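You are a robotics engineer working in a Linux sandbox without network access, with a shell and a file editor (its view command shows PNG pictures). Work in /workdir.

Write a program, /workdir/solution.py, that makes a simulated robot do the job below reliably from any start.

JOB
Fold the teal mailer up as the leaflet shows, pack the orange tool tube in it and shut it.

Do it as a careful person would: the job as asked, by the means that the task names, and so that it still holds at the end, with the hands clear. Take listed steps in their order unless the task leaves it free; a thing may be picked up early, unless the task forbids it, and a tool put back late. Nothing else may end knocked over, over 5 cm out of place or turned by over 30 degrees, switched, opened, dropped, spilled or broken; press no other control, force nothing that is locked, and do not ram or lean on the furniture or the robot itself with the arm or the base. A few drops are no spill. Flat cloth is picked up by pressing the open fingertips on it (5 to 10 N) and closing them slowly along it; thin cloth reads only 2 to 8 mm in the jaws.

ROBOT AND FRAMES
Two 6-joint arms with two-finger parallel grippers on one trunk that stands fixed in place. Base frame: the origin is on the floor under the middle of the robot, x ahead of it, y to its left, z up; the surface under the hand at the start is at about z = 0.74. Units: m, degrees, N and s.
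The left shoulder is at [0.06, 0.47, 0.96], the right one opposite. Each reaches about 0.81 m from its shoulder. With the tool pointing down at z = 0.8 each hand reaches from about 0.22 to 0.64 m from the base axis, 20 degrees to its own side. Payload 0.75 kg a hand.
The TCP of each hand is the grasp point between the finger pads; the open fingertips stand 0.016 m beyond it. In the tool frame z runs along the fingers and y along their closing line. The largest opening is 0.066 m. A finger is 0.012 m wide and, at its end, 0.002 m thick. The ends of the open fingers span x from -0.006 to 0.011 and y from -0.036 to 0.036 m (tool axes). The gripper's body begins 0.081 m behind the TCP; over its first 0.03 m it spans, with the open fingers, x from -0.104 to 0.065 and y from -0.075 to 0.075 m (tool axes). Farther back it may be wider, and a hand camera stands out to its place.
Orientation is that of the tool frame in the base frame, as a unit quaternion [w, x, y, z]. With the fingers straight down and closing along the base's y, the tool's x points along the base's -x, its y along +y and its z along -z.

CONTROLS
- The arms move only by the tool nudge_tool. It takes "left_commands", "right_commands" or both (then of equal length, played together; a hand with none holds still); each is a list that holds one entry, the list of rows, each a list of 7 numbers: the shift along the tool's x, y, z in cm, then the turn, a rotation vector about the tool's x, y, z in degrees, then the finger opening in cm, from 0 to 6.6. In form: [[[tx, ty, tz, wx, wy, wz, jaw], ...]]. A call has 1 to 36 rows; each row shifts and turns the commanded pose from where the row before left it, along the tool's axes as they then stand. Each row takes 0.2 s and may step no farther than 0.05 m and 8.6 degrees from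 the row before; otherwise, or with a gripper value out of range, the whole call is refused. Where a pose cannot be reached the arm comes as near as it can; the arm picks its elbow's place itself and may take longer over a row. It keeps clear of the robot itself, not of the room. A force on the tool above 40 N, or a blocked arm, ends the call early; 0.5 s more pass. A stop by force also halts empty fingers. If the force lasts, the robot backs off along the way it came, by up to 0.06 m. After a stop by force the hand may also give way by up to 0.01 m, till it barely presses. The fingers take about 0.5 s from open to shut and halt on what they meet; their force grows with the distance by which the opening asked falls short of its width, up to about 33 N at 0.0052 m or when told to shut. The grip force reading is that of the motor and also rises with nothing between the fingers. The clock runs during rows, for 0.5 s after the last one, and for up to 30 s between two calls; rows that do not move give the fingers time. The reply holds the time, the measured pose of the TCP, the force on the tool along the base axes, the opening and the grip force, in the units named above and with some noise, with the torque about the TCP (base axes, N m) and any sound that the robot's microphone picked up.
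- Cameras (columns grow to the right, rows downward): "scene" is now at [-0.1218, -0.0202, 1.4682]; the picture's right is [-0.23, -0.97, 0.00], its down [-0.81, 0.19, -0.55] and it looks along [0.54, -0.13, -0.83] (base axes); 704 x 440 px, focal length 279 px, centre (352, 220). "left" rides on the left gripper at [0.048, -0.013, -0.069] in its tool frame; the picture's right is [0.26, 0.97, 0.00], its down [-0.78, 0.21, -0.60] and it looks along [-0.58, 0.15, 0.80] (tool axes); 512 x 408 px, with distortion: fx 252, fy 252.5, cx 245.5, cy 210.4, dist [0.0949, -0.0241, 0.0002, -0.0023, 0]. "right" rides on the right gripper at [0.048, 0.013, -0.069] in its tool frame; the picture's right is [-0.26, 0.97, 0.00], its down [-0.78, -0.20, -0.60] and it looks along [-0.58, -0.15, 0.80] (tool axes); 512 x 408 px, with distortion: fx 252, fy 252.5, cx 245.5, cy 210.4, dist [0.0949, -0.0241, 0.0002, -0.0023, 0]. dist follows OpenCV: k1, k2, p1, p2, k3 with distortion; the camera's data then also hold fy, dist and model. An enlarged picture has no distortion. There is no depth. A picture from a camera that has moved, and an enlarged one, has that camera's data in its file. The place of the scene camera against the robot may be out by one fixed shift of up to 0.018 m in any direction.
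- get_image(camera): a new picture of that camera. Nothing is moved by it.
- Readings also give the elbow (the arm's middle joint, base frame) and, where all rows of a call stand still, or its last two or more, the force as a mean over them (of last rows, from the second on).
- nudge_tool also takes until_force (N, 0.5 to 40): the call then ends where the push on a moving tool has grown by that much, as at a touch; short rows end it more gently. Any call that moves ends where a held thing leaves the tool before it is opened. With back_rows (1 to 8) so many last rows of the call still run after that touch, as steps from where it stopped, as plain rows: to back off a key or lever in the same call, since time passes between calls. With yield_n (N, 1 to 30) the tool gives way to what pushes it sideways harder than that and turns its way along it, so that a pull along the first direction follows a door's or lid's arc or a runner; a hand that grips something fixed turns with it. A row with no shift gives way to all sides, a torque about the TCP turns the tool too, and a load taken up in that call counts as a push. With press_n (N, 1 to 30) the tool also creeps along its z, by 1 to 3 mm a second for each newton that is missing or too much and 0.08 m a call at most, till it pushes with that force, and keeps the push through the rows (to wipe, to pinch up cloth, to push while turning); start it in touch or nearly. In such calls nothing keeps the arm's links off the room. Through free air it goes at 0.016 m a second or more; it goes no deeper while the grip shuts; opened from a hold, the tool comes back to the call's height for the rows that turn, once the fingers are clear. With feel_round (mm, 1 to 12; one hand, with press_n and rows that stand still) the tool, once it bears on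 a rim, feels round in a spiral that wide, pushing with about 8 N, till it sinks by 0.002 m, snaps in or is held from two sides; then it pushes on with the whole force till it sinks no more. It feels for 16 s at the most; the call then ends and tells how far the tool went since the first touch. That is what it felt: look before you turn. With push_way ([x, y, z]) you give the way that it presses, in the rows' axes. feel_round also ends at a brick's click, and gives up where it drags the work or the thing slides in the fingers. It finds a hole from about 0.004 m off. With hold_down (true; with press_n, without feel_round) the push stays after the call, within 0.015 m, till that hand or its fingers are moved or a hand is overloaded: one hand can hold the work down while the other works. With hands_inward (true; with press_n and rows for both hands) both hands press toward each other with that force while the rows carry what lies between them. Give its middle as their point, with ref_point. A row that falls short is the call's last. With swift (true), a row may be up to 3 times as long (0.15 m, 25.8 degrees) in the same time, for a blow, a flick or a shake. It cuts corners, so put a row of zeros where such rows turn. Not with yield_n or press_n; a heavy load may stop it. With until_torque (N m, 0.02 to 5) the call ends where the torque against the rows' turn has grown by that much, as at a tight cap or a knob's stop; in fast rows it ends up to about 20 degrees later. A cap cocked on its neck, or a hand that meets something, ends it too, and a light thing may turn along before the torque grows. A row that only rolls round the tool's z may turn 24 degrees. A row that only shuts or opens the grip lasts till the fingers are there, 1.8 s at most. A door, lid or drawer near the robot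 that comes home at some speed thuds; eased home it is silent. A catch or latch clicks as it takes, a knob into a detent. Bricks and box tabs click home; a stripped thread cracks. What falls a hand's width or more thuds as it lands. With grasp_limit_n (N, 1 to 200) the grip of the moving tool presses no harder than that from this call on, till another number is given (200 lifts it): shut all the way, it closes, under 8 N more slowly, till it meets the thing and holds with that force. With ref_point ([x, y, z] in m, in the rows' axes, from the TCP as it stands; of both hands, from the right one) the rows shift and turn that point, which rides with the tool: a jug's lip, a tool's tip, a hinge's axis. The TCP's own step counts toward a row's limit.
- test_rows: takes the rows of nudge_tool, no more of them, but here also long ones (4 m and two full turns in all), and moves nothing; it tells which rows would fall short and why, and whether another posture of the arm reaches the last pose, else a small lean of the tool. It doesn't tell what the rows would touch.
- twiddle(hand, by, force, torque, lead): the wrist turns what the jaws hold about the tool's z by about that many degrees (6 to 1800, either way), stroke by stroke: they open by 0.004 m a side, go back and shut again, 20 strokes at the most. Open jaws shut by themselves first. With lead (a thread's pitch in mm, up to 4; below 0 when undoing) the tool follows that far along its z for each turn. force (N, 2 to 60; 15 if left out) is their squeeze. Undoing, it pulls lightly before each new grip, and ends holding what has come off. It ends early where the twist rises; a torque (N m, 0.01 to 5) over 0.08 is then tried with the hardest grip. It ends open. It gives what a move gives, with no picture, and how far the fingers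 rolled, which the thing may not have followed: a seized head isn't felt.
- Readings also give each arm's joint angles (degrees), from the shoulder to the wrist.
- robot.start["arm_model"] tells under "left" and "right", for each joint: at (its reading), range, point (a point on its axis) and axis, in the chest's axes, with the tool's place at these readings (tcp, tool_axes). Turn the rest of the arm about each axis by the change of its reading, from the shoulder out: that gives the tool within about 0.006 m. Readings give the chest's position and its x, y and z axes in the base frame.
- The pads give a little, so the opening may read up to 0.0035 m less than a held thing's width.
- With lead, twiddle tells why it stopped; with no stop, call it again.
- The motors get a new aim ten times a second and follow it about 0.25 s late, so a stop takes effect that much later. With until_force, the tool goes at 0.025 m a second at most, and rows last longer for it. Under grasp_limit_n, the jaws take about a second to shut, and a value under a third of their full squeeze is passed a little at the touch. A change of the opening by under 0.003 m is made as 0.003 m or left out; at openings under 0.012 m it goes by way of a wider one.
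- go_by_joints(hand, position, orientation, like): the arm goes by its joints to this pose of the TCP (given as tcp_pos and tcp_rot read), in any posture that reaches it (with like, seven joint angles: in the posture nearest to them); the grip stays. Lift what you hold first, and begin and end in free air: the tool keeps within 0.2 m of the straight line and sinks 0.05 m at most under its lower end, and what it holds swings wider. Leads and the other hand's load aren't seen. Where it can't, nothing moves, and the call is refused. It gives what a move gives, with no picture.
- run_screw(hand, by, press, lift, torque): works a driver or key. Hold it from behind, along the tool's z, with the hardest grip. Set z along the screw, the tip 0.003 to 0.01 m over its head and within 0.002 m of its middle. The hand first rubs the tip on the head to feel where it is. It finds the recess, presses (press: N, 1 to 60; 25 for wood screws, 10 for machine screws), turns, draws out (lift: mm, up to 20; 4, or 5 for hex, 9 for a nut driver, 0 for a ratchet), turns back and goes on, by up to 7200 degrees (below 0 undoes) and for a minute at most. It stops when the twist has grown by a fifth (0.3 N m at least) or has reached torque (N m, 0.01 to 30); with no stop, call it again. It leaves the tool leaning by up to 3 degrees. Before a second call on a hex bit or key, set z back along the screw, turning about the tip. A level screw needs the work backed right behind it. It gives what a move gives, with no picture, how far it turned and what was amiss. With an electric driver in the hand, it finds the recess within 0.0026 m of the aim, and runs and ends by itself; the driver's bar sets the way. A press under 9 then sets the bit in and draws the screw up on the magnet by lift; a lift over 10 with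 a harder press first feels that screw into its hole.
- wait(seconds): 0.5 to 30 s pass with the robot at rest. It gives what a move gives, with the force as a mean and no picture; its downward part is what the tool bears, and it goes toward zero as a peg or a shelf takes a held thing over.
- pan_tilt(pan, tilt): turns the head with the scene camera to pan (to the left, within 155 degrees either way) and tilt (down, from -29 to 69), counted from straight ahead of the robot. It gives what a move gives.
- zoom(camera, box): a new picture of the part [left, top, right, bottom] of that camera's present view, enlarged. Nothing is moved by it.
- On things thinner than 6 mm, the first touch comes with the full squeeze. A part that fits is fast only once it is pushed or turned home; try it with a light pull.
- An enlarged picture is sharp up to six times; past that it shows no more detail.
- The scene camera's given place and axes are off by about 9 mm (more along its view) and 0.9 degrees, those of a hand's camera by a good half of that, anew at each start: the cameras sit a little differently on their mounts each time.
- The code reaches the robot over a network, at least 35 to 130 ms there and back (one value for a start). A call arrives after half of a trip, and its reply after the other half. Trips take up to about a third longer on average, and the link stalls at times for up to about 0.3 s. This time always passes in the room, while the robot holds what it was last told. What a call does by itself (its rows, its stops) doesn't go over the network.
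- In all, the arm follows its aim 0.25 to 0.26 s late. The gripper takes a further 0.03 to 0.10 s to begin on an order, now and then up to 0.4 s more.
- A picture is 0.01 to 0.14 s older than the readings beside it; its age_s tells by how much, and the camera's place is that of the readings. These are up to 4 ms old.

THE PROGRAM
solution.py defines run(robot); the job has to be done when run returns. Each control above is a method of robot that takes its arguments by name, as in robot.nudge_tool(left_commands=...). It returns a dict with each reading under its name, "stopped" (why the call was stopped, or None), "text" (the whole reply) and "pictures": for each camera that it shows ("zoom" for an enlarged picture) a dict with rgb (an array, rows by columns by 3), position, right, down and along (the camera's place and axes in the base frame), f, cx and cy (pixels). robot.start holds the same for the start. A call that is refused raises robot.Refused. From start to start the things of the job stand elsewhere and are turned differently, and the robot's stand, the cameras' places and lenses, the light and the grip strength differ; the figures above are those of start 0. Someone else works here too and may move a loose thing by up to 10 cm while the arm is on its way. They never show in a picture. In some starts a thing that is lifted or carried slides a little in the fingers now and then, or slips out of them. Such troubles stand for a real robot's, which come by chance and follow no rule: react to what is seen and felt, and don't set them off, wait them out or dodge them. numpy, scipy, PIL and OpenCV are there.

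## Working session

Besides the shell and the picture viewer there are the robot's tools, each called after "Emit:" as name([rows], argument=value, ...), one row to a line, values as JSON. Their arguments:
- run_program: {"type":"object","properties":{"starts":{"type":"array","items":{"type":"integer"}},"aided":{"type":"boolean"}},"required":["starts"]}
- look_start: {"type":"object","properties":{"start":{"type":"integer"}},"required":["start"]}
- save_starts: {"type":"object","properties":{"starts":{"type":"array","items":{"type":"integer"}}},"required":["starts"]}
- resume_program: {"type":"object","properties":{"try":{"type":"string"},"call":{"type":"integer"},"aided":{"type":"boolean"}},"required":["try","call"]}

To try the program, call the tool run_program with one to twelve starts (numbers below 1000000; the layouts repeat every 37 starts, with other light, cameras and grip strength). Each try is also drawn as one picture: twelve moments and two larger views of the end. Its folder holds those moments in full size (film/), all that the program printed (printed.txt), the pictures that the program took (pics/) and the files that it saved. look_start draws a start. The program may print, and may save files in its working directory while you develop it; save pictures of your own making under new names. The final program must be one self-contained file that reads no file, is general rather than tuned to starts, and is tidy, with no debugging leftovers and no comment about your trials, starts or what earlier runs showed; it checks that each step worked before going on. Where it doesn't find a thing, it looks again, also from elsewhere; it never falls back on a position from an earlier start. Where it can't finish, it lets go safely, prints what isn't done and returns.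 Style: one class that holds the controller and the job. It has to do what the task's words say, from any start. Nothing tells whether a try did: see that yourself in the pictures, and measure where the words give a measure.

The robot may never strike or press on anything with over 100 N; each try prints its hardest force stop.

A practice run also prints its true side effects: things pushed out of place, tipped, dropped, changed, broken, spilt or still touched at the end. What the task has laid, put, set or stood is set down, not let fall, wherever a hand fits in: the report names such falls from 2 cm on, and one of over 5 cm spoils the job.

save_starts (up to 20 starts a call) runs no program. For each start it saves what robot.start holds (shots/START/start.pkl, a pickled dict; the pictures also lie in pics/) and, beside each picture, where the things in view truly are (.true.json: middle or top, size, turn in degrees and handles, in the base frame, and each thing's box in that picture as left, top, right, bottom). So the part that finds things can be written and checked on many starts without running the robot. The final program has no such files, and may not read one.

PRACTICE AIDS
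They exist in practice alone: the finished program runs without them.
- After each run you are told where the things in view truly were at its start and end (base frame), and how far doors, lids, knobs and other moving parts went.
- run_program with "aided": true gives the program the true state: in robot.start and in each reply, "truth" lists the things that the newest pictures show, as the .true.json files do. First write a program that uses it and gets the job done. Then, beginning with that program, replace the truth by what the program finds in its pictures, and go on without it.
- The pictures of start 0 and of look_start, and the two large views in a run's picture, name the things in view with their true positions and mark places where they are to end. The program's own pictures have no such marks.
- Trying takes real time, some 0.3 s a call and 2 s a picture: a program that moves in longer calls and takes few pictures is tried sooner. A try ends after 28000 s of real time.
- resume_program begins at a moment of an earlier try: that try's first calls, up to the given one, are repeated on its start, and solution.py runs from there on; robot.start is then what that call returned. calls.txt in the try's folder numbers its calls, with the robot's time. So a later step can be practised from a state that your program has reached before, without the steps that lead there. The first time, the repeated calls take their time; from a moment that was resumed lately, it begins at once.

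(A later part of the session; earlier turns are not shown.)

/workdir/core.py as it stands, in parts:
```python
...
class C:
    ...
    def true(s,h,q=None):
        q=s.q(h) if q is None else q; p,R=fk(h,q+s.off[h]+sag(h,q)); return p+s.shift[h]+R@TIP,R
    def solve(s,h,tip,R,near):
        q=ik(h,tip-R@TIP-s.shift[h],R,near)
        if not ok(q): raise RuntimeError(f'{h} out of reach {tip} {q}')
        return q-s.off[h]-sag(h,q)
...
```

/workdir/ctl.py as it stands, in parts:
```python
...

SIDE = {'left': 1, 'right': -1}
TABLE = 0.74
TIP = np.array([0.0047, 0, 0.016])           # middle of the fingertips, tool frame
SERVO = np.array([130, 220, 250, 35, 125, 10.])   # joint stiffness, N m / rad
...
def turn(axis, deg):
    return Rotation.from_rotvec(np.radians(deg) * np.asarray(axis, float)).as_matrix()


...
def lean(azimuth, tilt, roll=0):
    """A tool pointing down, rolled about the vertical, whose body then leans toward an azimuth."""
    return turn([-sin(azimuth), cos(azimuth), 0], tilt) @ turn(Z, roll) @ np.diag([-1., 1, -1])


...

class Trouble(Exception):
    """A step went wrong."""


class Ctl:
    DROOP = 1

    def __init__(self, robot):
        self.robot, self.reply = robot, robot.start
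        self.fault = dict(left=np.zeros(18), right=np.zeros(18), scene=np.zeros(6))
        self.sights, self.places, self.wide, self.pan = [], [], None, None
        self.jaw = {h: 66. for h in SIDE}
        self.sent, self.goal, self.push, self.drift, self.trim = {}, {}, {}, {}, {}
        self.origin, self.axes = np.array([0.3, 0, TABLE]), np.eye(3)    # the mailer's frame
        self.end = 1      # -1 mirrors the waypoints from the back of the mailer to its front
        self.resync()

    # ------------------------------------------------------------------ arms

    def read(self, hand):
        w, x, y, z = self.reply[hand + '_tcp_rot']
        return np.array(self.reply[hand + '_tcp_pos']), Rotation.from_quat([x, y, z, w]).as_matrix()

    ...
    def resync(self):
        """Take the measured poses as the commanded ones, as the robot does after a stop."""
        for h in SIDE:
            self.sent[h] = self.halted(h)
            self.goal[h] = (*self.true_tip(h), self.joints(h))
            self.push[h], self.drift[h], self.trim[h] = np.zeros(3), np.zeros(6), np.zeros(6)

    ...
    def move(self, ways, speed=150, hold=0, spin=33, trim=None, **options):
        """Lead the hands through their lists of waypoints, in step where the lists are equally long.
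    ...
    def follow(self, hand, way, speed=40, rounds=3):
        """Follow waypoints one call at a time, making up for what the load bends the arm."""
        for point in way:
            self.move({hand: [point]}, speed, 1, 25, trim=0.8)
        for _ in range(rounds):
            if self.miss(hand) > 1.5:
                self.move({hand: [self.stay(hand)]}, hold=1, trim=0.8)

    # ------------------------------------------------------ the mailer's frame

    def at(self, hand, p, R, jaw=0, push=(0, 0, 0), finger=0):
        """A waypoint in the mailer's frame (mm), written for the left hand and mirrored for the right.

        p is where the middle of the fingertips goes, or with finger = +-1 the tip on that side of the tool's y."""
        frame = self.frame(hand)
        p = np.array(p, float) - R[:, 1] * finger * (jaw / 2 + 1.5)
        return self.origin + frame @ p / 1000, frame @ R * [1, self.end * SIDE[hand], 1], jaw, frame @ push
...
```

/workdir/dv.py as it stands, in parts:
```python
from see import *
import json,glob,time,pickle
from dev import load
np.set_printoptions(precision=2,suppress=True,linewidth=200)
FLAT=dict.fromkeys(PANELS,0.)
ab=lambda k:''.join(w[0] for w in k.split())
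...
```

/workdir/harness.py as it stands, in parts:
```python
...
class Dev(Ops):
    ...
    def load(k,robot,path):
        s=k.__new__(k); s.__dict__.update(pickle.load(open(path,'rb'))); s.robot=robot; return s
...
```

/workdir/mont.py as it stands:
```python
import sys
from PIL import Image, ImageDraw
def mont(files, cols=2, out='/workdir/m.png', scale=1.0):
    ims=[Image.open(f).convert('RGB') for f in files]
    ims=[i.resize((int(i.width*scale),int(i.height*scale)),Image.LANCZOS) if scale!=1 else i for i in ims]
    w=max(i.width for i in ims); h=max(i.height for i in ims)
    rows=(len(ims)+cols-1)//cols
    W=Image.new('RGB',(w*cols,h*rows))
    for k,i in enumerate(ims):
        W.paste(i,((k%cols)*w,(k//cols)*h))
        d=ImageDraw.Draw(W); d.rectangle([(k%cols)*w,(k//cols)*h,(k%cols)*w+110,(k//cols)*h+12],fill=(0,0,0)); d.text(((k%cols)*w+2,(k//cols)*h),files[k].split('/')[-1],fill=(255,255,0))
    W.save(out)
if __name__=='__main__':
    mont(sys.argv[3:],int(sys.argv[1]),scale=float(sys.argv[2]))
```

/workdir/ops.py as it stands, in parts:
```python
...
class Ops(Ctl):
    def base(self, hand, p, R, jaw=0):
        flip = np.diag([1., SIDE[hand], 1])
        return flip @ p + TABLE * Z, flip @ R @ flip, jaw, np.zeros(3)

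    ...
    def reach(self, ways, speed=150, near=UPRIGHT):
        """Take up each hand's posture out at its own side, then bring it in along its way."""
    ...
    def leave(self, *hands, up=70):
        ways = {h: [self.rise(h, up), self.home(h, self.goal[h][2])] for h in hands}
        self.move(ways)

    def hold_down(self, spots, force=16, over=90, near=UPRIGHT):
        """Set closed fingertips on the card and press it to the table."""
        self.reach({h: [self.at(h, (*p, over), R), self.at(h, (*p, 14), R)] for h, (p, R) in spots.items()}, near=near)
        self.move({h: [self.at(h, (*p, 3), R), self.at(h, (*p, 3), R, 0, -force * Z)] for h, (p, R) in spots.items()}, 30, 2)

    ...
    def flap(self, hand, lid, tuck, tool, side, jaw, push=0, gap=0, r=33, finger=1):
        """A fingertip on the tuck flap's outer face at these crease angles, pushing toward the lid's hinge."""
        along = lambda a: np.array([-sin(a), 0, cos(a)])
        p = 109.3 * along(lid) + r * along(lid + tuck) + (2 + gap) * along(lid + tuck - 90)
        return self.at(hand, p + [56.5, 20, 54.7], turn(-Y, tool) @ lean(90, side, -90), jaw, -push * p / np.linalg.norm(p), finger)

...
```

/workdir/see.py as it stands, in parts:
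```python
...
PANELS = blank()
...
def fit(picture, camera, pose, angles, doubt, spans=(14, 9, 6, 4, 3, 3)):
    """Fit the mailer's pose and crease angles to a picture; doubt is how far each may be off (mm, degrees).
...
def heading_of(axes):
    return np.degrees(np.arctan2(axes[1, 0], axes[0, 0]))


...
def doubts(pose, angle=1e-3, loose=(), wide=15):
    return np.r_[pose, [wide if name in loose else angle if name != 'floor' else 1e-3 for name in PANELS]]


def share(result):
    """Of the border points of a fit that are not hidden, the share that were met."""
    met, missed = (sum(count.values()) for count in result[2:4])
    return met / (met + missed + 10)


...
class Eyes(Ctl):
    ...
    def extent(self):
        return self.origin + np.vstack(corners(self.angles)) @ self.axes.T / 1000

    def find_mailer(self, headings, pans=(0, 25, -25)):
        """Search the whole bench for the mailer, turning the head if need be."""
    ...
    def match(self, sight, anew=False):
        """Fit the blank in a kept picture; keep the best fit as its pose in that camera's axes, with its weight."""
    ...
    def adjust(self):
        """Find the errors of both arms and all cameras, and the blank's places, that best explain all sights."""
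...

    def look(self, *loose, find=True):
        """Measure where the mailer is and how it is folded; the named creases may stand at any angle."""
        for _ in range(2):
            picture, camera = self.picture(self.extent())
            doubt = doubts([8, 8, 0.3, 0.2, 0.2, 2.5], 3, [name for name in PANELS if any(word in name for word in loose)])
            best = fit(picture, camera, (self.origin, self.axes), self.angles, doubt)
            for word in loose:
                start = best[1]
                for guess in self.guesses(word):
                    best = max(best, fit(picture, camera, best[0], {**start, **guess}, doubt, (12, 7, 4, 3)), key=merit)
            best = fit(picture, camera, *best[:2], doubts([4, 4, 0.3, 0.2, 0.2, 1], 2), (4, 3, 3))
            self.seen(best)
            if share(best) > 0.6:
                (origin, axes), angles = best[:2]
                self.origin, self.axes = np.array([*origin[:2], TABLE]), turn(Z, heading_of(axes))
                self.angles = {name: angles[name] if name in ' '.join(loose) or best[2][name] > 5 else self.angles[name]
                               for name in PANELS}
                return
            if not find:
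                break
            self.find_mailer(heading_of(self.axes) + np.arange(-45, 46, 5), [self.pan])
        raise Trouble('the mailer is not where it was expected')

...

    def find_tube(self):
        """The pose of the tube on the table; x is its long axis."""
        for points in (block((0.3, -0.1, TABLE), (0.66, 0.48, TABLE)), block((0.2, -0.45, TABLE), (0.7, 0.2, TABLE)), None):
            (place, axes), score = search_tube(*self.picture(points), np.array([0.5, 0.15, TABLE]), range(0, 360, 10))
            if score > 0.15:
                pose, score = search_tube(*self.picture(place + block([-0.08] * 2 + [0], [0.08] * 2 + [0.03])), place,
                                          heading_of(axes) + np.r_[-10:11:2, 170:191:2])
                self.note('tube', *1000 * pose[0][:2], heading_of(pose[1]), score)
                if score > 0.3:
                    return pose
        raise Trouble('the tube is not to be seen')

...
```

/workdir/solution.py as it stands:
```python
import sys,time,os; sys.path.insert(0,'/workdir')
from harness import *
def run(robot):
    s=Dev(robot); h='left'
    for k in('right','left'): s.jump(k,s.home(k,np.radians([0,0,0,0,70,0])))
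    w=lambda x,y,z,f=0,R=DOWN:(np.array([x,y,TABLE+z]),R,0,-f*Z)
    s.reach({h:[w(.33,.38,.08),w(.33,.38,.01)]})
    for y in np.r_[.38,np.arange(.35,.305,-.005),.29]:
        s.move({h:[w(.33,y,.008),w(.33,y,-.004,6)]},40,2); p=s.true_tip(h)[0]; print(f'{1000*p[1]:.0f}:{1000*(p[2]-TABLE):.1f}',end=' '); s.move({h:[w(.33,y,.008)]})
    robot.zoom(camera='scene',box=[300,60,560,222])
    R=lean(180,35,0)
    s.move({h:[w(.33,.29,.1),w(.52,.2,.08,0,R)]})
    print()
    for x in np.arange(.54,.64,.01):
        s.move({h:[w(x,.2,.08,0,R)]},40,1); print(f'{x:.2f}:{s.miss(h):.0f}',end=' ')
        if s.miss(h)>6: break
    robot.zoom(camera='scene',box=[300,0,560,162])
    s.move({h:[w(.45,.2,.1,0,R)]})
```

```bash
cd /workdir && for r in 040 041 042 043 044 045 046 047 048 050 054; do echo "== $r"; cat runs/${r}_start18/solution.py | cut -c1-220; done; for r in 043 044 045 046 047; do echo "== $r"; grep -v '^sw' runs/${r}_start18/printed.txt | cut -c1-150 | head -50; done
```

```text
== 040
import sys; sys.path.insert(0,'/workdir')
from harness import *
def run(robot):
    import os; st=int(os.getcwd().split('start')[-1])
    s=real(robot,st); s.half=45; s.aim=(20,0,30); s.only=('arc','grip','alone','tipped','pressed','end')
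    t=s.snap((150,100,0),70)['orange tool tube']
    s.lift_tube('left',t['centre'],t['yaw']); s.park_tube('left',0.48,0.31); s.measure()
    s.slide(np.clip(s.origin[0]-0.01,0.29,0.36),0,0,(0,115),DOWN); s.measure(); s.save('a')
    s.raise_wall('left'); s.tip_wall('left'); s.save('b'); s.press_wall('right',153); s.measure(); s.save('c')
    s.slide(0.42,0,0,(0,125),lean(90,20,90)); s.measure(); s.end=-1; s.save('d')
    s.raise_wall('left'); s.tip_wall('left'); s.save('e'); s.press_wall('right',153); s.end=1; s.measure(); s.save('f')
    s.slide(0.385,0,0,(0,125),lean(90,20,90)); s.measure(); s.save('g')
== 041
import sys; sys.path.insert(0,'/workdir')
from harness import *
def run(robot):
    s=Dev.load(robot,'/workdir/runs/040_start18/g.pkl'); s.only=None; s.half=30; s.aim=(0,85,30)
    s.hold_floor('right'); s.measure()
    s.aim=(45,95,30); s.half=22; s.fold_ear('left',-22); s.end=-1; s.aim=(-45,95,30); s.fold_ear('left',-40); s.end=1; s.save('a')
    s.peek('back wall',(56,30,30)); s.peek('front wall',(-56,30,30))
== 042
import sys; sys.path.insert(0,'/workdir')
from harness import *
def run(robot):
    s=Dev.load(robot,'/workdir/runs/041_start18/a.pkl'); s.only=('pushed','nudged','pinched','end','sw'); s.aim=(0,0,30); s.half=40
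    s.let_go('right'); s.measure(); s.slide(0.385,0,0,(0,170),lean(90,20,90)); s.measure()
    s.hold_floor('right'); s.measure(); s.end=-1; s.aim=(-45,80,30); s.half=22
    s.nudge_wall('left',96,58); s.save('a'); s.fold_ear('left',0); s.end=1; s.save('b')
    s.peek('back wall',(56,30,30))
== 043
import sys; sys.path.insert(0,'/workdir')
from harness import *
def run(robot):
    s=Dev.load(robot,'/workdir/runs/042_start18/b.pkl'); s.only=('pinched','end','sw'); s.aim=(0,0,30); s.half=40
    s.let_go('right'); s.measure(); s.slide(0.385,0,0,(0,170),lean(90,20,90)); s.measure()
    s.hold_floor('right'); s.measure(); s.end=-1; s.aim=(-45,80,30); s.half=22
    s.fold_ear('left',-8); s.end=1; s.let_go('right'); s.aim=(0,0,30); s.half=40; s.measure(); s.save('a'); s.only=('pinched','end')
    s.hold_floor('left'); s.measure(); s.fold_ear('right',-22); s.measure(); s.end=-1; s.fold_ear('right',-40); s.end=1; s.let_go('left'); s.measure(); s.save('b')
    s.peek('back wall',(56,30,30))
== 044
import sys; sys.path.insert(0,'/workdir')
from harness import *
def run(robot):
    s=Dev.load(robot,'/workdir/runs/043_start18/b.pkl'); s.only=('pried','up','free','roll','pinch','end'); s.aim=(0,0,30); s.half=40
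    s.hold_floor('right',(-10,30),(131,24,89)); s.measure(); s.aim=(0,95,35); s.half=22; s.raise_side('left'); s.save('a'); s.roll_side('left'); s.save('b')
== 045
import sys; sys.path.insert(0,'/workdir')
from harness import *
def run(robot):
    s=Dev.load(robot,'/workdir/runs/044_start18/b.pkl'); s.only=None; s.aim=(0,88,35); s.half=8; h='left'
    def go(tag,z,tilt,push,jaw=0,v=89):
        s.move({h:[s.at(h,(-26,v,z),s.astride(tilt,10),jaw,(0,0,push))]},20,2,15)
        s.note(tag,*s.where(h),1000*s.reply[h+'_grip_width'],shot=1)
        for l in s.reply['text'].split('\n'):
            if not l.startswith(('left','right','chest','head','t:')): print('   ',l[:150])
    go('a',17,4,0); go('b',18,9,3); go('c',19,14,6); go('d',20,18,9); s.save('a')
    go('e',17,10,0); go('f',15,4,-8); go('g',14,2,-16); s.save('b')
    go('h',15,4,0,14); go('i',15,4,0,30)
== 046
import sys; sys.path.insert(0,'/workdir')
from harness import *
def run(robot):
    s=Dev.load(robot,'/workdir/runs/045_start18/b.pkl'); s.only=None; s.aim=(0,88,35); s.half=8; h='left'
    def go(tag,p,push=0,jaw=0,tilt=8,speed=40,hold=2):
        s.move({h:[s.at(h,p,s.astride(tilt,10),jaw,(0,0,push))]},speed,hold)
        if tag: s.note(tag,*s.where(h),shot=1)
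        for l in s.reply['text'].split('\n'):
            if not l.startswith(('left','right','chest','head','t:')): print('   ',l[:150])
    go('',(-26,89,15),0,30); go('',(-26,89,70),0,30); go('',(-15,87,68)); go('a',(-15,87,57),-5); go('b',(-15,87,56),-12); go('c',(-15,87,56),-20); go('d',(-15,87,56),-26,hold=15)
    go('e',(-15,87,70)); s.leave(h); s.let_go('right'); s.note('f',shot=1); s.half=30; s.measure(); s.save('a')
== 047
import sys; sys.path.insert(0,'/workdir')
from harness import *
def run(robot):
    s=Dev.load(robot,'/workdir/runs/046_start18/a.pkl'); s.only=('pried','free','roll','pinch','shear','open','seated'); s.aim=(0,0,30); s.half=40
    s.hold_floor('left',(-10,30),(131,24,89)); s.measure(); s.aim=(0,-88,35); s.half=10; s.raise_side('right'); s.save('a'); s.roll_side('right'); print(list(s.reply)); s.let_go('left')
    s.aim=(0,0,30); s.half=40; s.measure(); s.save('b')
== 048
import sys; sys.path.insert(0,'/workdir')
from harness import *
def run(robot):
    s=Dev.load(robot,'/workdir/runs/047_start18/b.pkl'); s.only=None
    s.truth=lambda r:{k:v for k,v in Dev.truth(s,r).items() if 'wall' not in k and 'ear' not in k and 'hose' not in k}
    def meas(): s.aim=(20,0,60); s.half=40; s.measure(); print('box',s.origin,np.degrees(rotvec(s.axes)[2]).round(1))
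    def save(n): t=s.truth; del s.truth; s.save(n); s.truth=t
    meas(); s.lift_tube('left',(.48,.31),0); s.pack_tube('left'); meas(); save('a')
    for h in('left','right'):
        s.only=('lid held','pinched','end')+(('wing',) if h=='left' else ()); s.hold_lid(OTHER[h]); s.fold_wing(h,2); s.free_lid(OTHER[h]); meas()
    save('b'); s.only=None
    s.hold_side('right'); s.fold_tuck('left'); s.let_go('right'); meas(); save('c')
== 050
import sys; sys.path.insert(0,'/workdir')
from harness import *
def run(robot):
    s=Dev.load(robot,'/workdir/runs/048_start18/b.pkl'); s.only=None
    s.truth=lambda r:{k:v for k,v in Dev.truth(s,r).items() if 'wall' not in k and 'ear' not in k and 'hose' not in k and 'wing' not in k}
    def save(n): t=s.truth; del s.truth; s.save(n); s.truth=t
    s.aim=(0,0,90); s.half=25
    s.hold_side('right'); s.fold_tuck('left'); save('a'); s.shut('left'); s.aim=(-20,0,50); s.press_lid('left'); s.let_go('right'); s.note('end',shot=1); s.robot.wait(seconds=20); s.note('end',shot=1)
== 054
import sys; sys.path.insert(0,'/workdir')
from harness import *
def run(robot):
    s=Dev.load(robot,'/workdir/runs/050_start18/a.pkl'); s.aim=(0,0,70); s.half=30
    tr=s.truth; s.truth=lambda r:{k:v for k,v in tr(r).items() if 'inner' not in k and 'ear' not in k and 'outer' not in k and 'top' not in k}
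    s.shut('left'); s.let_go('right'); s.note('end',shot=1); s.robot.wait(seconds=20); s.note('end',shot=1)
== 043
pinched 56.1 73.8 28.1 4.7 | bw=85 fw=88 lbe=91 lfe=172 rbe=-22 rfe=-40 | M[0 0 0] -0 t0
end  | bw=85 fw=87 lbe=91 lfe=92 rbe=-22 rfe=-40 | M[0 0 0] -0 t0 lerr[-2 -1 -2]
SAVE a 473.6
pinched 58.6 76.0 28.3 4.3 | bw=86 fw=87 lbe=91 lfe=92 l=1 rbe=172 rfe=-40 rlw=1 | M[0 0 0] -0 t0 rerr[ 3 -1  1]
end  | bw=85 fw=87 lbe=91 lfe=92 l=1 rbe=92 rfe=-40 | M[0 0 0] -0 t0 rerr[-3  0  0]
pinched 54.5 74.9 27.7 4.3 | bw=85 fw=88 lbe=91 lfe=92 l=1 rbe=92 rfe=172 rlw=1 | M[1 0 0] -0 t0
end  | bw=85 fw=87 lbe=91 lfe=92 l=1 rbe=92 rfe=92 | M[1 0 0] -0 t0 rerr[-2  2 -2]
SAVE b 537.2
peek bw=85 lbe=91 lfe=92 liw=0 llw=-0 low=0 lwt=-0 l=1 rbe=92 rfe=92 tf=-0
== 044
pried  | bw=85 fw=86 lbe=91 lfe=92 liw=12 lwt=4 l=1 rfe=92 | M[0 0 0] -0 t0
up -9.4 103.8 40.8 | bw=85 fw=86 lbe=91 lfe=92 liw=13 low=80 lwt=6 l=1 rfe=92 | M[1 0 0] -0 t0 lerr[ 1  3 -2]
free  | bw=85 fw=86 lbe=91 lfe=92 liw=13 low=39 lwt=6 l=1 rfe=92 | M[1 0 0] -0 t0
SAVE a 574.1
roll 58.0 28.0 -26.0 125.9 93.8 | bw=85 fw=86 lbe=91 lfe=92 liw=15 low=64 lwt=7 l=1 rfe=92 | M[1 0 0] -0 t0 lerr[ 0 -3  0]
roll 74.0 48.0 -27.1 85.4 96.4 | bw=85 fw=86 lbe=91 lfe=92 liw=18 low=86 lwt=9 l=1 rfe=92 | M[1 0 0] -0 t0 lerr[-1 -2  1]
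roll 85.0 75.0 -27.7 53.2 78.0 | bw=85 fw=86 lbe=92 lfe=92 liw=31 low=91 lwt=35 l=1 rfe=92 | M[1 0 0] -0 t0 lerr[-2 -2  1]
roll 87.0 110.0 -27.9 47.3 50.4 | bw=85 fw=86 lbe=94 lfe=96 liw=33 low=91 lwt=69 l=1 rfe=92 | M[1 0 0] -0 t0 lerr[-2 -3  1]
roll 87.0 140.0 -27.3 58.1 28.7 | bw=85 fw=86 lbe=94 lfe=95 liw=42 low=91 lwt=93 l=1 rfe=92 | M[1 0 0] -0 t0
roll 88.0 160.0 -28.0 69.5 18.2 | bw=86 fw=86 lbe=93 lfe=93 liw=62 low=90 lwt=96 l=1 rfe=92 | M[1 0 0] -0 t0
pinch -28.1 85.9 17.2 17.6 | bw=86 fw=86 lbe=89 lfe=89 liw=82 low=89 lwt=84 l=1 rfe=92 | M[1 0 0] -0 t0 lerr[-2 -4  3]
[]
SAVE b 589.4
== 045
a -28.1 90.2 18.3 8.6 | bw=86 fw=86 lbe=90 lfe=90 liw=109 low=90 lwt=71 l=1 rbe=92 rlw=1 | M[1 0 0] -0 t0 lerr[-2  1  1] rerr[ 2 -1  2]
b -27.9 89.6 18.7 9.7 | bw=86 fw=86 lbe=90 lfe=90 liw=116 low=90 lwt=64 l=1 rbe=92 rlw=1 | M[1 0 0] -0 t0 rerr[ 2 -1  2]
c -27.7 88.2 19.4 13.0 | bw=86 fw=86 lbe=90 lfe=90 liw=120 low=90 lwt=54 l=1 rbe=92 rlw=1 | M[1 0 0] -0 t0 rerr[ 2 -1  2]
d -27.7 87.4 20.4 15.1 | bw=86 fw=86 lbe=90 lfe=90 liw=123 low=90 lwt=47 l=1 rbe=92 rlw=1 | M[1 0 0] -0 t0 rerr[ 2 -1  2]
SAVE a 595.1
e -27.8 90.2 19.3 10.4 | bw=86 fw=86 lbe=90 lfe=90 liw=117 low=90 lwt=62 l=1 rbe=92 rlw=1 | M[1 1 0] -0 t0 lerr[-2  1  2]
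f -27.7 90.9 18.6 8.6 | bw=86 fw=86 lbe=90 lfe=90 liw=108 low=90 lwt=72 l=1 rbe=92 rlw=1 | M[1 1 0] -0 t0 lerr[-2  2  4]
g -27.5 91.0 18.2 8.3 | bw=86 fw=86 lbe=90 lfe=90 liw=105 low=90 lwt=75 l=1 rbe=92 rlw=1 | M[1 1 0] -0 t0 lerr[-1  2  4]
SAVE b 599.8
h -25.4 88.9 18.3 14.4 | bw=86 fw=86 lbe=90 lfe=90 liw=105 low=90 lwt=74 l=1 rbe=92 rlw=1 | M[1 1 0] -0 t0 lerr[1 0 3]
i -24.6 88.6 18.5 30.6 | bw=86 fw=86 lbe=90 lfe=90 liw=105 low=90 lwt=74 l=1 rbe=92 rlw=1 | M[1 1 0] -0 t0 lerr[1 0 4]
== 046
a -15.7 88.4 56.4 | bw=87 fw=87 lfe=90 liw=98 low=90 lwt=81 l=1 rbe=92 rfe=92 rlw=1 | M[1 1 0] -0 t0 rerr[2 0 2]
    heard: click, click
b -15.6 88.3 56.0 | bw=88 fw=88 lfe=90 liw=97 low=90 lwt=84 l=1 rbe=92 rfe=92 rlw=1 | M[1 1 0] -0 t0
c -15.5 88.8 55.4 | bw=88 fw=88 lfe=90 liw=90 low=90 lwt=91 l=1 rbe=92 rfe=92 rlw=1 | M[1 1 0] -0 t0
d -15.3 89.3 54.8 | bw=88 fw=88 lfe=90 liw=86 low=90 lwt=95 l=1 rbe=92 rfe=92 rlw=1 | M[1 1 0] -0 t0 lerr[ 0  2 -1]
e -14.2 88.1 71.8 | bw=88 fw=88 lfe=90 liw=86 low=90 lwt=94 l=1 rbe=92 rfe=92 rlw=1 | M[1 1 0] -0 t0
f  | lfe=90 liw=86 low=90 lwt=94 l=1 rlw=1 | M[1 1 0] -0 t0 rerr[0 2 2]
SAVE a 624.3
== 047
pried  | bw=88 fw=88 liw=86 low=90 lwt=94 l=1 rbe=92 rfe=92 riw=14 rlw=1 | M[0 0 0] -0 t0 lerr[-3  0  1]
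free  | bw=88 fw=88 liw=86 low=90 lwt=93 l=1 rbe=92 rfe=92 riw=15 rlw=1 row=40 rwt=2 | M[0 0 0] -0 t0 lerr[-3  0  1] rerr[0 2 2]
SAVE a 662.0
roll 58.0 28.0 -26.4 127.4 96.1 | bw=88 fw=88 liw=86 low=90 lwt=93 l=1 rbe=92 rfe=92 riw=17 rlw=1 row=64 rwt=3 | M[0 0 0] -0 t0 lerr[-3  0  1] rerr[0 
roll 74.0 48.0 -26.7 85.8 95.3 | bw=88 fw=88 liw=86 low=90 lwt=93 l=1 rbe=92 rfe=92 riw=20 rlw=1 row=86 rwt=5 | M[0 0 0] -0 t0 lerr[-3  0  1] rerr[-1 
roll 85.0 75.0 -26.5 50.8 79.9 | bw=88 fw=88 liw=86 low=90 lwt=93 l=1 rbe=92 rfe=92 riw=39 rlw=1 row=90 rwt=27 | M[0 0 0] -0 t0 lerr[-3  0  1] rerr[-1
roll 87.0 110.0 -26.8 47.3 50.9 | bw=88 fw=88 liw=86 low=90 lwt=93 l=1 rbe=92 rfe=92 riw=43 rlw=1 row=90 rwt=60 | M[0 0 0] -0 t0 lerr[-3  0  1] rerr[-
roll 87.0 140.0 -26.8 57.0 32.4 | bw=88 fw=88 liw=86 low=90 lwt=93 l=1 rbe=92 rfe=93 riw=41 rlw=1 row=90 rwt=90 | M[0 0 0] -0 t0 lerr[-3  0  1] rerr[-
roll 88.0 158.0 -26.9 67.5 25.6 | bw=88 fw=88 liw=86 low=90 lwt=93 l=1 rbe=93 rfe=93 riw=52 rlw=1 row=90 rwt=98 | M[1 0 0] -0 t0 lerr[-3  0  1] rerr[-
pinch -25.2 86.5 28.3 15.1 | bw=88 fw=88 liw=86 low=90 lwt=93 l=1 rbe=89 rfe=89 riw=84 rlw=1 row=89 rwt=82 | M[2 1 1] -0 t1 lerr[-2  0  2] rerr[1 3 9]
pinch -25.3 88.6 29.5 11.2 | bw=88 fw=88 liw=86 low=90 lwt=93 l=1 rbe=90 rfe=90 riw=103 rlw=1 row=89 rwt=71 | M[2 0 2] -0 t1 lerr[-2  0  2] rerr[1 1 8
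shear -26.3 88.9 14.8 12.6 | bw=88 fw=88 liw=86 low=90 lwt=93 l=1 rbe=90 rfe=90 riw=105 rlw=1 row=90 rwt=70 | M[2 0 0] -0 t0
open  | bw=88 fw=88 liw=86 low=90 lwt=93 l=1 rbe=90 rfe=90 riw=102 rlw=1 row=90 rwt=77 | M[2 0 0] -0 t0 rerr[ 2  2 13]
seated -14.6 88.7 56.7 | bw=89 fw=88 liw=86 low=90 lwt=93 rbe=90 rfe=90 riw=96 row=90 rwt=83 | M[2 0 0] -0 t0 heard: click, click
['stopped', 'text', 't', 'left_tcp_pos', 'left_tcp_rot', 'left_contact_force', 'left_wrist_torque', 'left_grip_width', 'left_grip_force', 'left_joint 
SAVE b 700.4
```

```bash
cd /workdir && python - <<'E'
import json,glob,numpy as np
for st in range(20):
    f=glob.glob(f'shots/{st}/pics/*scene*.true.json')[0]; T=json.load(open(f))
    T=T if isinstance(T,list) else T.get('things',T)
    if st==0: print([t['name'] for t in T]); print([t for t in T if 'leaflet' in t['name'] or 'tube' in t['name']])
    o=[]
    for t in T:
        if 'mailer ' in t['name']: continue
        c=t.get('centre',t.get('top'))
        if c is not None and (c[1]>-0.15 and c[0]<0.8 and c[1]<0.7): o.append(f"{t['name'][-12:]}({c[0]:.2f},{c[1]:.2f}) {t.get('yaw',0):.0f}")
    print(st,' | '.join(o))
E
python mont.py 4 0.5 shots/{1,2,4,7,9,10,12,16}/pics/000_scene.png
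```

```text
['teal mailer', 'orange tool tube', 'teal mailer inside', 'drilled hub', 'pin block', 'teal mailer right outer wall', 'teal mailer right wall top', 'teal mailer right inner wall', 'teal mailer right front ear', 'teal mailer right back ear', 'teal mailer front wall', 'studded hub', 'teal mailer back wall', 'teal mailer right lid wing', 'teal mailer lid', 'teal mailer left outer wall']
[{'name': 'orange tool tube', 'centre': [0.52, 0.147, 0.753], 'size': [0.131, 0.027, 0.027], 'yaw': -12.0, 'tilt': 0, 'foot_top_z': [0.74, 0.767], 'box': [253, 175, 269, 210]}]
0 teal mailer(0.34,-0.04) -96 | ge tool tube(0.52,0.15) -12 | drilled hub(0.44,0.69) -110 | pin block(0.48,0.58) -90
1 teal mailer(0.36,-0.02) -93 | ge tool tube(0.47,0.23) -21
2 teal mailer(0.26,-0.02) -112 | ge tool tube(0.43,0.12) 177
3 teal mailer(0.29,0.02) -70 | ge tool tube(0.51,0.07) -139
4 ge tool tube(0.59,0.01) 170 | drilled hub(0.44,0.59) -110 | pin block(0.48,0.48) -90
5 teal mailer(0.28,-0.02) -78 | ge tool tube(0.54,0.05) -9
6 teal mailer(0.25,-0.05) -104 | ge tool tube(0.44,0.14) -35
7 teal mailer(0.40,-0.08) -127 | ge tool tube(0.52,0.20) 27
8 teal mailer(0.32,-0.04) -118 | ge tool tube(0.54,0.09) -12
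9 teal mailer(0.31,0.00) -81 | ge tool tube(0.52,0.22) -32
10 teal mailer(0.32,-0.14) -56 | ge tool tube(0.47,0.03) 171
11 teal mailer(0.33,-0.01) -76 | ge tool tube(0.48,0.18) 11
12 teal mailer(0.39,-0.11) -127 | ge tool tube(0.55,0.10) 5
13 teal mailer(0.26,0.13) -53 | ge tool tube(0.49,0.28) -32
14 teal mailer(0.28,-0.07) -117 | ge tool tube(0.50,0.09) -16
15 teal mailer(0.35,0.02) -104 | ge tool tube(0.56,0.13) -156
16 teal mailer(0.24,-0.04) -66 | ge tool tube(0.45,0.14) -14
17 teal mailer(0.33,0.09) -93 | ge tool tube(0.52,0.21) 0
18 teal mailer(0.32,-0.05) -89 | ge tool tube(0.54,0.15) -7
19 teal mailer(0.33,-0.12) -103 | ge tool tube(0.50,0.04) -56
```

View /workdir/m.png

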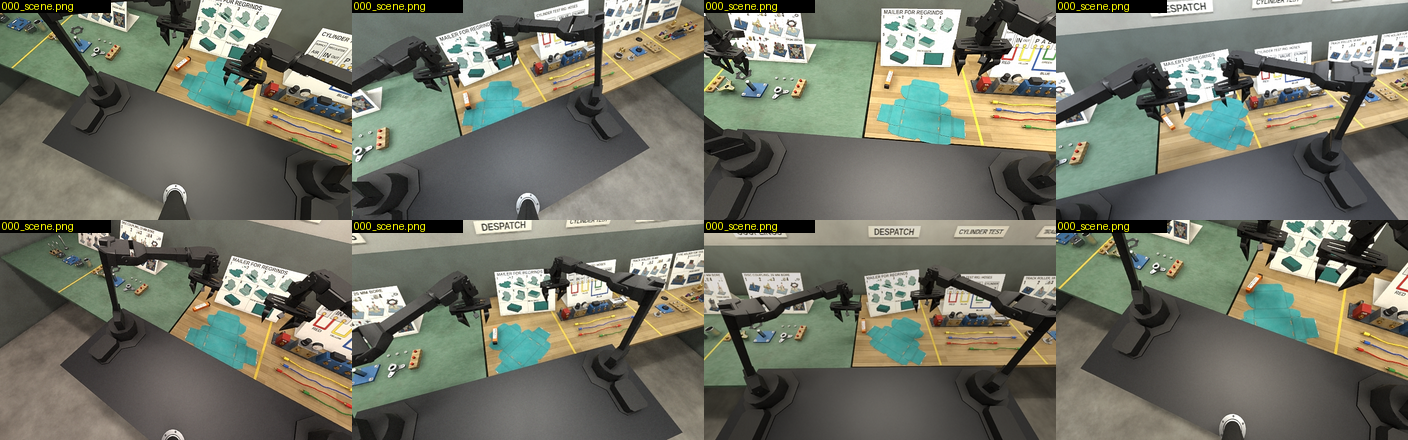

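```bash
cd /workdir && cp ctl.py ctl_v3.py && cp ops.py ops_v3.py && cp see.py see_v3.py && python - <<'E'
import re
s=open('ctl.py').read()
s=s.replace('''class Trouble(Exception):
    """A step went wrong."""


class Ctl:
    DROOP = 1

    def __init__(self, robot):
        self.robot, self.reply = robot, robot.start
        self.fault = dict(left=np.zeros(18), right=np.zeros(18), scene=np.zeros(6))
        self.sights, self.places, self.wide, self.pan = [], [], None, None
        self.jaw = {h: 66. for h in SIDE}
        self.sent, self.goal, self.push, self.drift, self.trim = {}, {}, {}, {}, {}
        self.origin, self.axes = np.array([0.3, 0, TABLE]), np.eye(3)    # the mailer's frame
        self.end = 1      # -1 mirrors the waypoints from the back of the mailer to its front
        self.resync()

''','''class Ctl:
    DROOP = 1

''')
s=s.replace('Trouble','RuntimeError')
s=s.replace("SIDE = {'left': 1, 'right': -1}\n","SIDE = {'left': 1, 'right': -1}\nOTHER = {'left': 'right', 'right': 'left'}\n")
# move the general arm helpers from ops to ctl
o=open('ops.py').read()
a,b=o.index('    def base('),o.index('    def hold_down(')
s=s.replace("    # ------------------------------------------------------ the mailer's frame",o[a:b]+"    # ------------------------------------------------------ the mailer's frame")
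o="from see import *\n\n\nclass Ops(Eyes):\n"+o[b:]
open('ctl.py','w').write(s); open('ops.py','w').write(o)
e=open('see.py').read().replace('Trouble','RuntimeError')
a,b=e.index('    def look('),e.index('    def find_tube(')
e=e[:a]+'''    def calibrate(self, *rounds):
        """Look at the flat blank through every camera, and learn from that how the arms' readings err."""
        for _ in range(3):
            first = len(self.sights)
            self.places.append(np.r_[self.origin[:2], heading_of(self.axes)])
            self.sight('scene')
            for views, near in rounds:
                for place, leaning in views:
                    ways = {h: [self.base(h, np.array(place) / 1000, lean(*leaning), 66)] for h in SIDE}
                    if place == views[0][0]:
                        self.reach(ways, near=near)
                    else:
                        self.move(ways, hold=1)
                    for h in SIDE:
                        self.sight(h)
                self.leave(*SIDE, up=1)
            self.sight('scene')
            before, after = self.sights[first], self.sights[-1]
            if before['merit'] and after['merit'] and np.linalg.norm(before['pose'][0] - after['pose'][0]) < 0.012:
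                break
            del self.sights[first:], self.places[-1]
            self.find_mailer(range(-90, 91, 5))
        else:
            raise RuntimeError('the blank cannot be measured')
        for _ in range(2):
            self.adjust()
            for sight in self.sights[first:]:
                self.match(sight)
        self.adjust()

    def look(self, *creases, find=True):
        """Measure where the mailer is and how it is folded; the named creases may stand at any angle."""
        loose = {name for crease in creases for name in self.guesses(crease)[0]}
        doubt = doubts([8, 8, 0.3, 0.2, 0.2, 2.5], 3, loose)
        for _ in range(2):
            picture, camera = self.picture(self.extent())
            best = fit(picture, camera, (self.origin, self.axes), self.angles, doubt)
            for crease in creases:
                pose, angles = best[:2]
                best = max(best, *(fit(picture, camera, pose, {**angles, **guess}, doubt, (12, 7, 4, 3))
                                   for guess in self.guesses(crease)), key=merit)
            best = fit(picture, camera, *best[:2], doubts([4, 4, 0.3, 0.2, 0.2, 1], 2), (4, 3, 3))
            self.seen(best)
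            if share(best) > 0.6:
                (origin, axes), angles, met = best[:3]
                self.origin, self.axes = np.array([*origin[:2], TABLE]), turn(Z, heading_of(axes))
                self.angles.update({name: angles[name] for name in PANELS if name in loose or met[name] > 5})
                return
            if not find:
                break
            self.find_mailer(heading_of(self.axes) + np.arange(-45, 46, 5), [self.pan])
        raise RuntimeError('the mailer is not where it was expected')

    @staticmethod
    def guesses(crease):
        """Angles from which to try fitting a crease, or the three creases of a hand's side flap."""
        if crease in SIDE:
            return [{crease + ' outer': outer, crease + ' top': bend, crease + ' inner': bend}
                    for outer in range(0, 91, 18) for bend in range(0, 91, 15)]
        return [{crease: angle} for angle in range(-45 if 'ear' in crease else 0, 115, 12)]

'''+e[b:]
open('see.py','w').write(e)
E
sed -n 1,12p ops.py; grep -n "def " ctl.py | tr -s ' ' | cut -c1-60 | tr '\n' ';'
```

```text
from see import *


class Ops(Eyes):
    def hold_down(self, spots, force=16, over=90, near=UPRIGHT):
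        """Set closed fingertips on the card and press it to the table."""
        self.reach({h: [self.at(h, (*p, over), R), self.at(h, (*p, 14), R)] for h, (p, R) in spots.items()}, near=near)
        self.move({h: [self.at(h, (*p, 3), R), self.at(h, (*p, 3), R, 0, -force * Z)] for h, (p, R) in spots.items()}, 30, 2)

    def let_go(self, *hands):
        self.move({h: [self.rise(h, 1), self.rise(h, 10)] for h in hands}, 40)
        self.leave(*hands)
18:def cos(deg):;22:def sin(deg):;26:def turn(axis, deg):;30:def rotvec(R):;34:def lean(azimuth, tilt, roll=0):;39:def shoulder(hand):;43:def forward(hand, q):;58:def inverse(hand, p, R, near):;79: def read(self, hand):;83: def joints(self, hand):;89: def true_tcp(hand, q, fault):;94: def true_tip(self, hand):;98: def solve(self, hand, tip, R, near):;107: def resync(self):;114: def sag(self, hand, q):;122: def halted(self, hand):;127: def command(self, hand):;135: def row(self, hand):;142: def jump(self, hand, way, near=UPRIGHT):;154: def plan(self, ways, speed, spin):;180: def move(self, ways, speed=150, hold=0, spin=33, trim=N;217: def stay(self, hand):;220: def miss(self, hand):;223: def shortfall(self, hand, way):;229: def follow(self, hand, way, speed=40, rounds=3):;237: def base(self, hand, p, R, jaw=0):;241: def home(self, hand, q):;246: def rise(self, hand, mm, jaw=None):;250: def reach(self, ways, speed=150, near=UPRIGHT):;259: def leave(self, *hands, up=70):;265: def at(self, hand, p, R, jaw=0, push=(0, 0, 0), finger=;273: def frame(self, hand):;276: def where(self, hand, finger=0):;
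```

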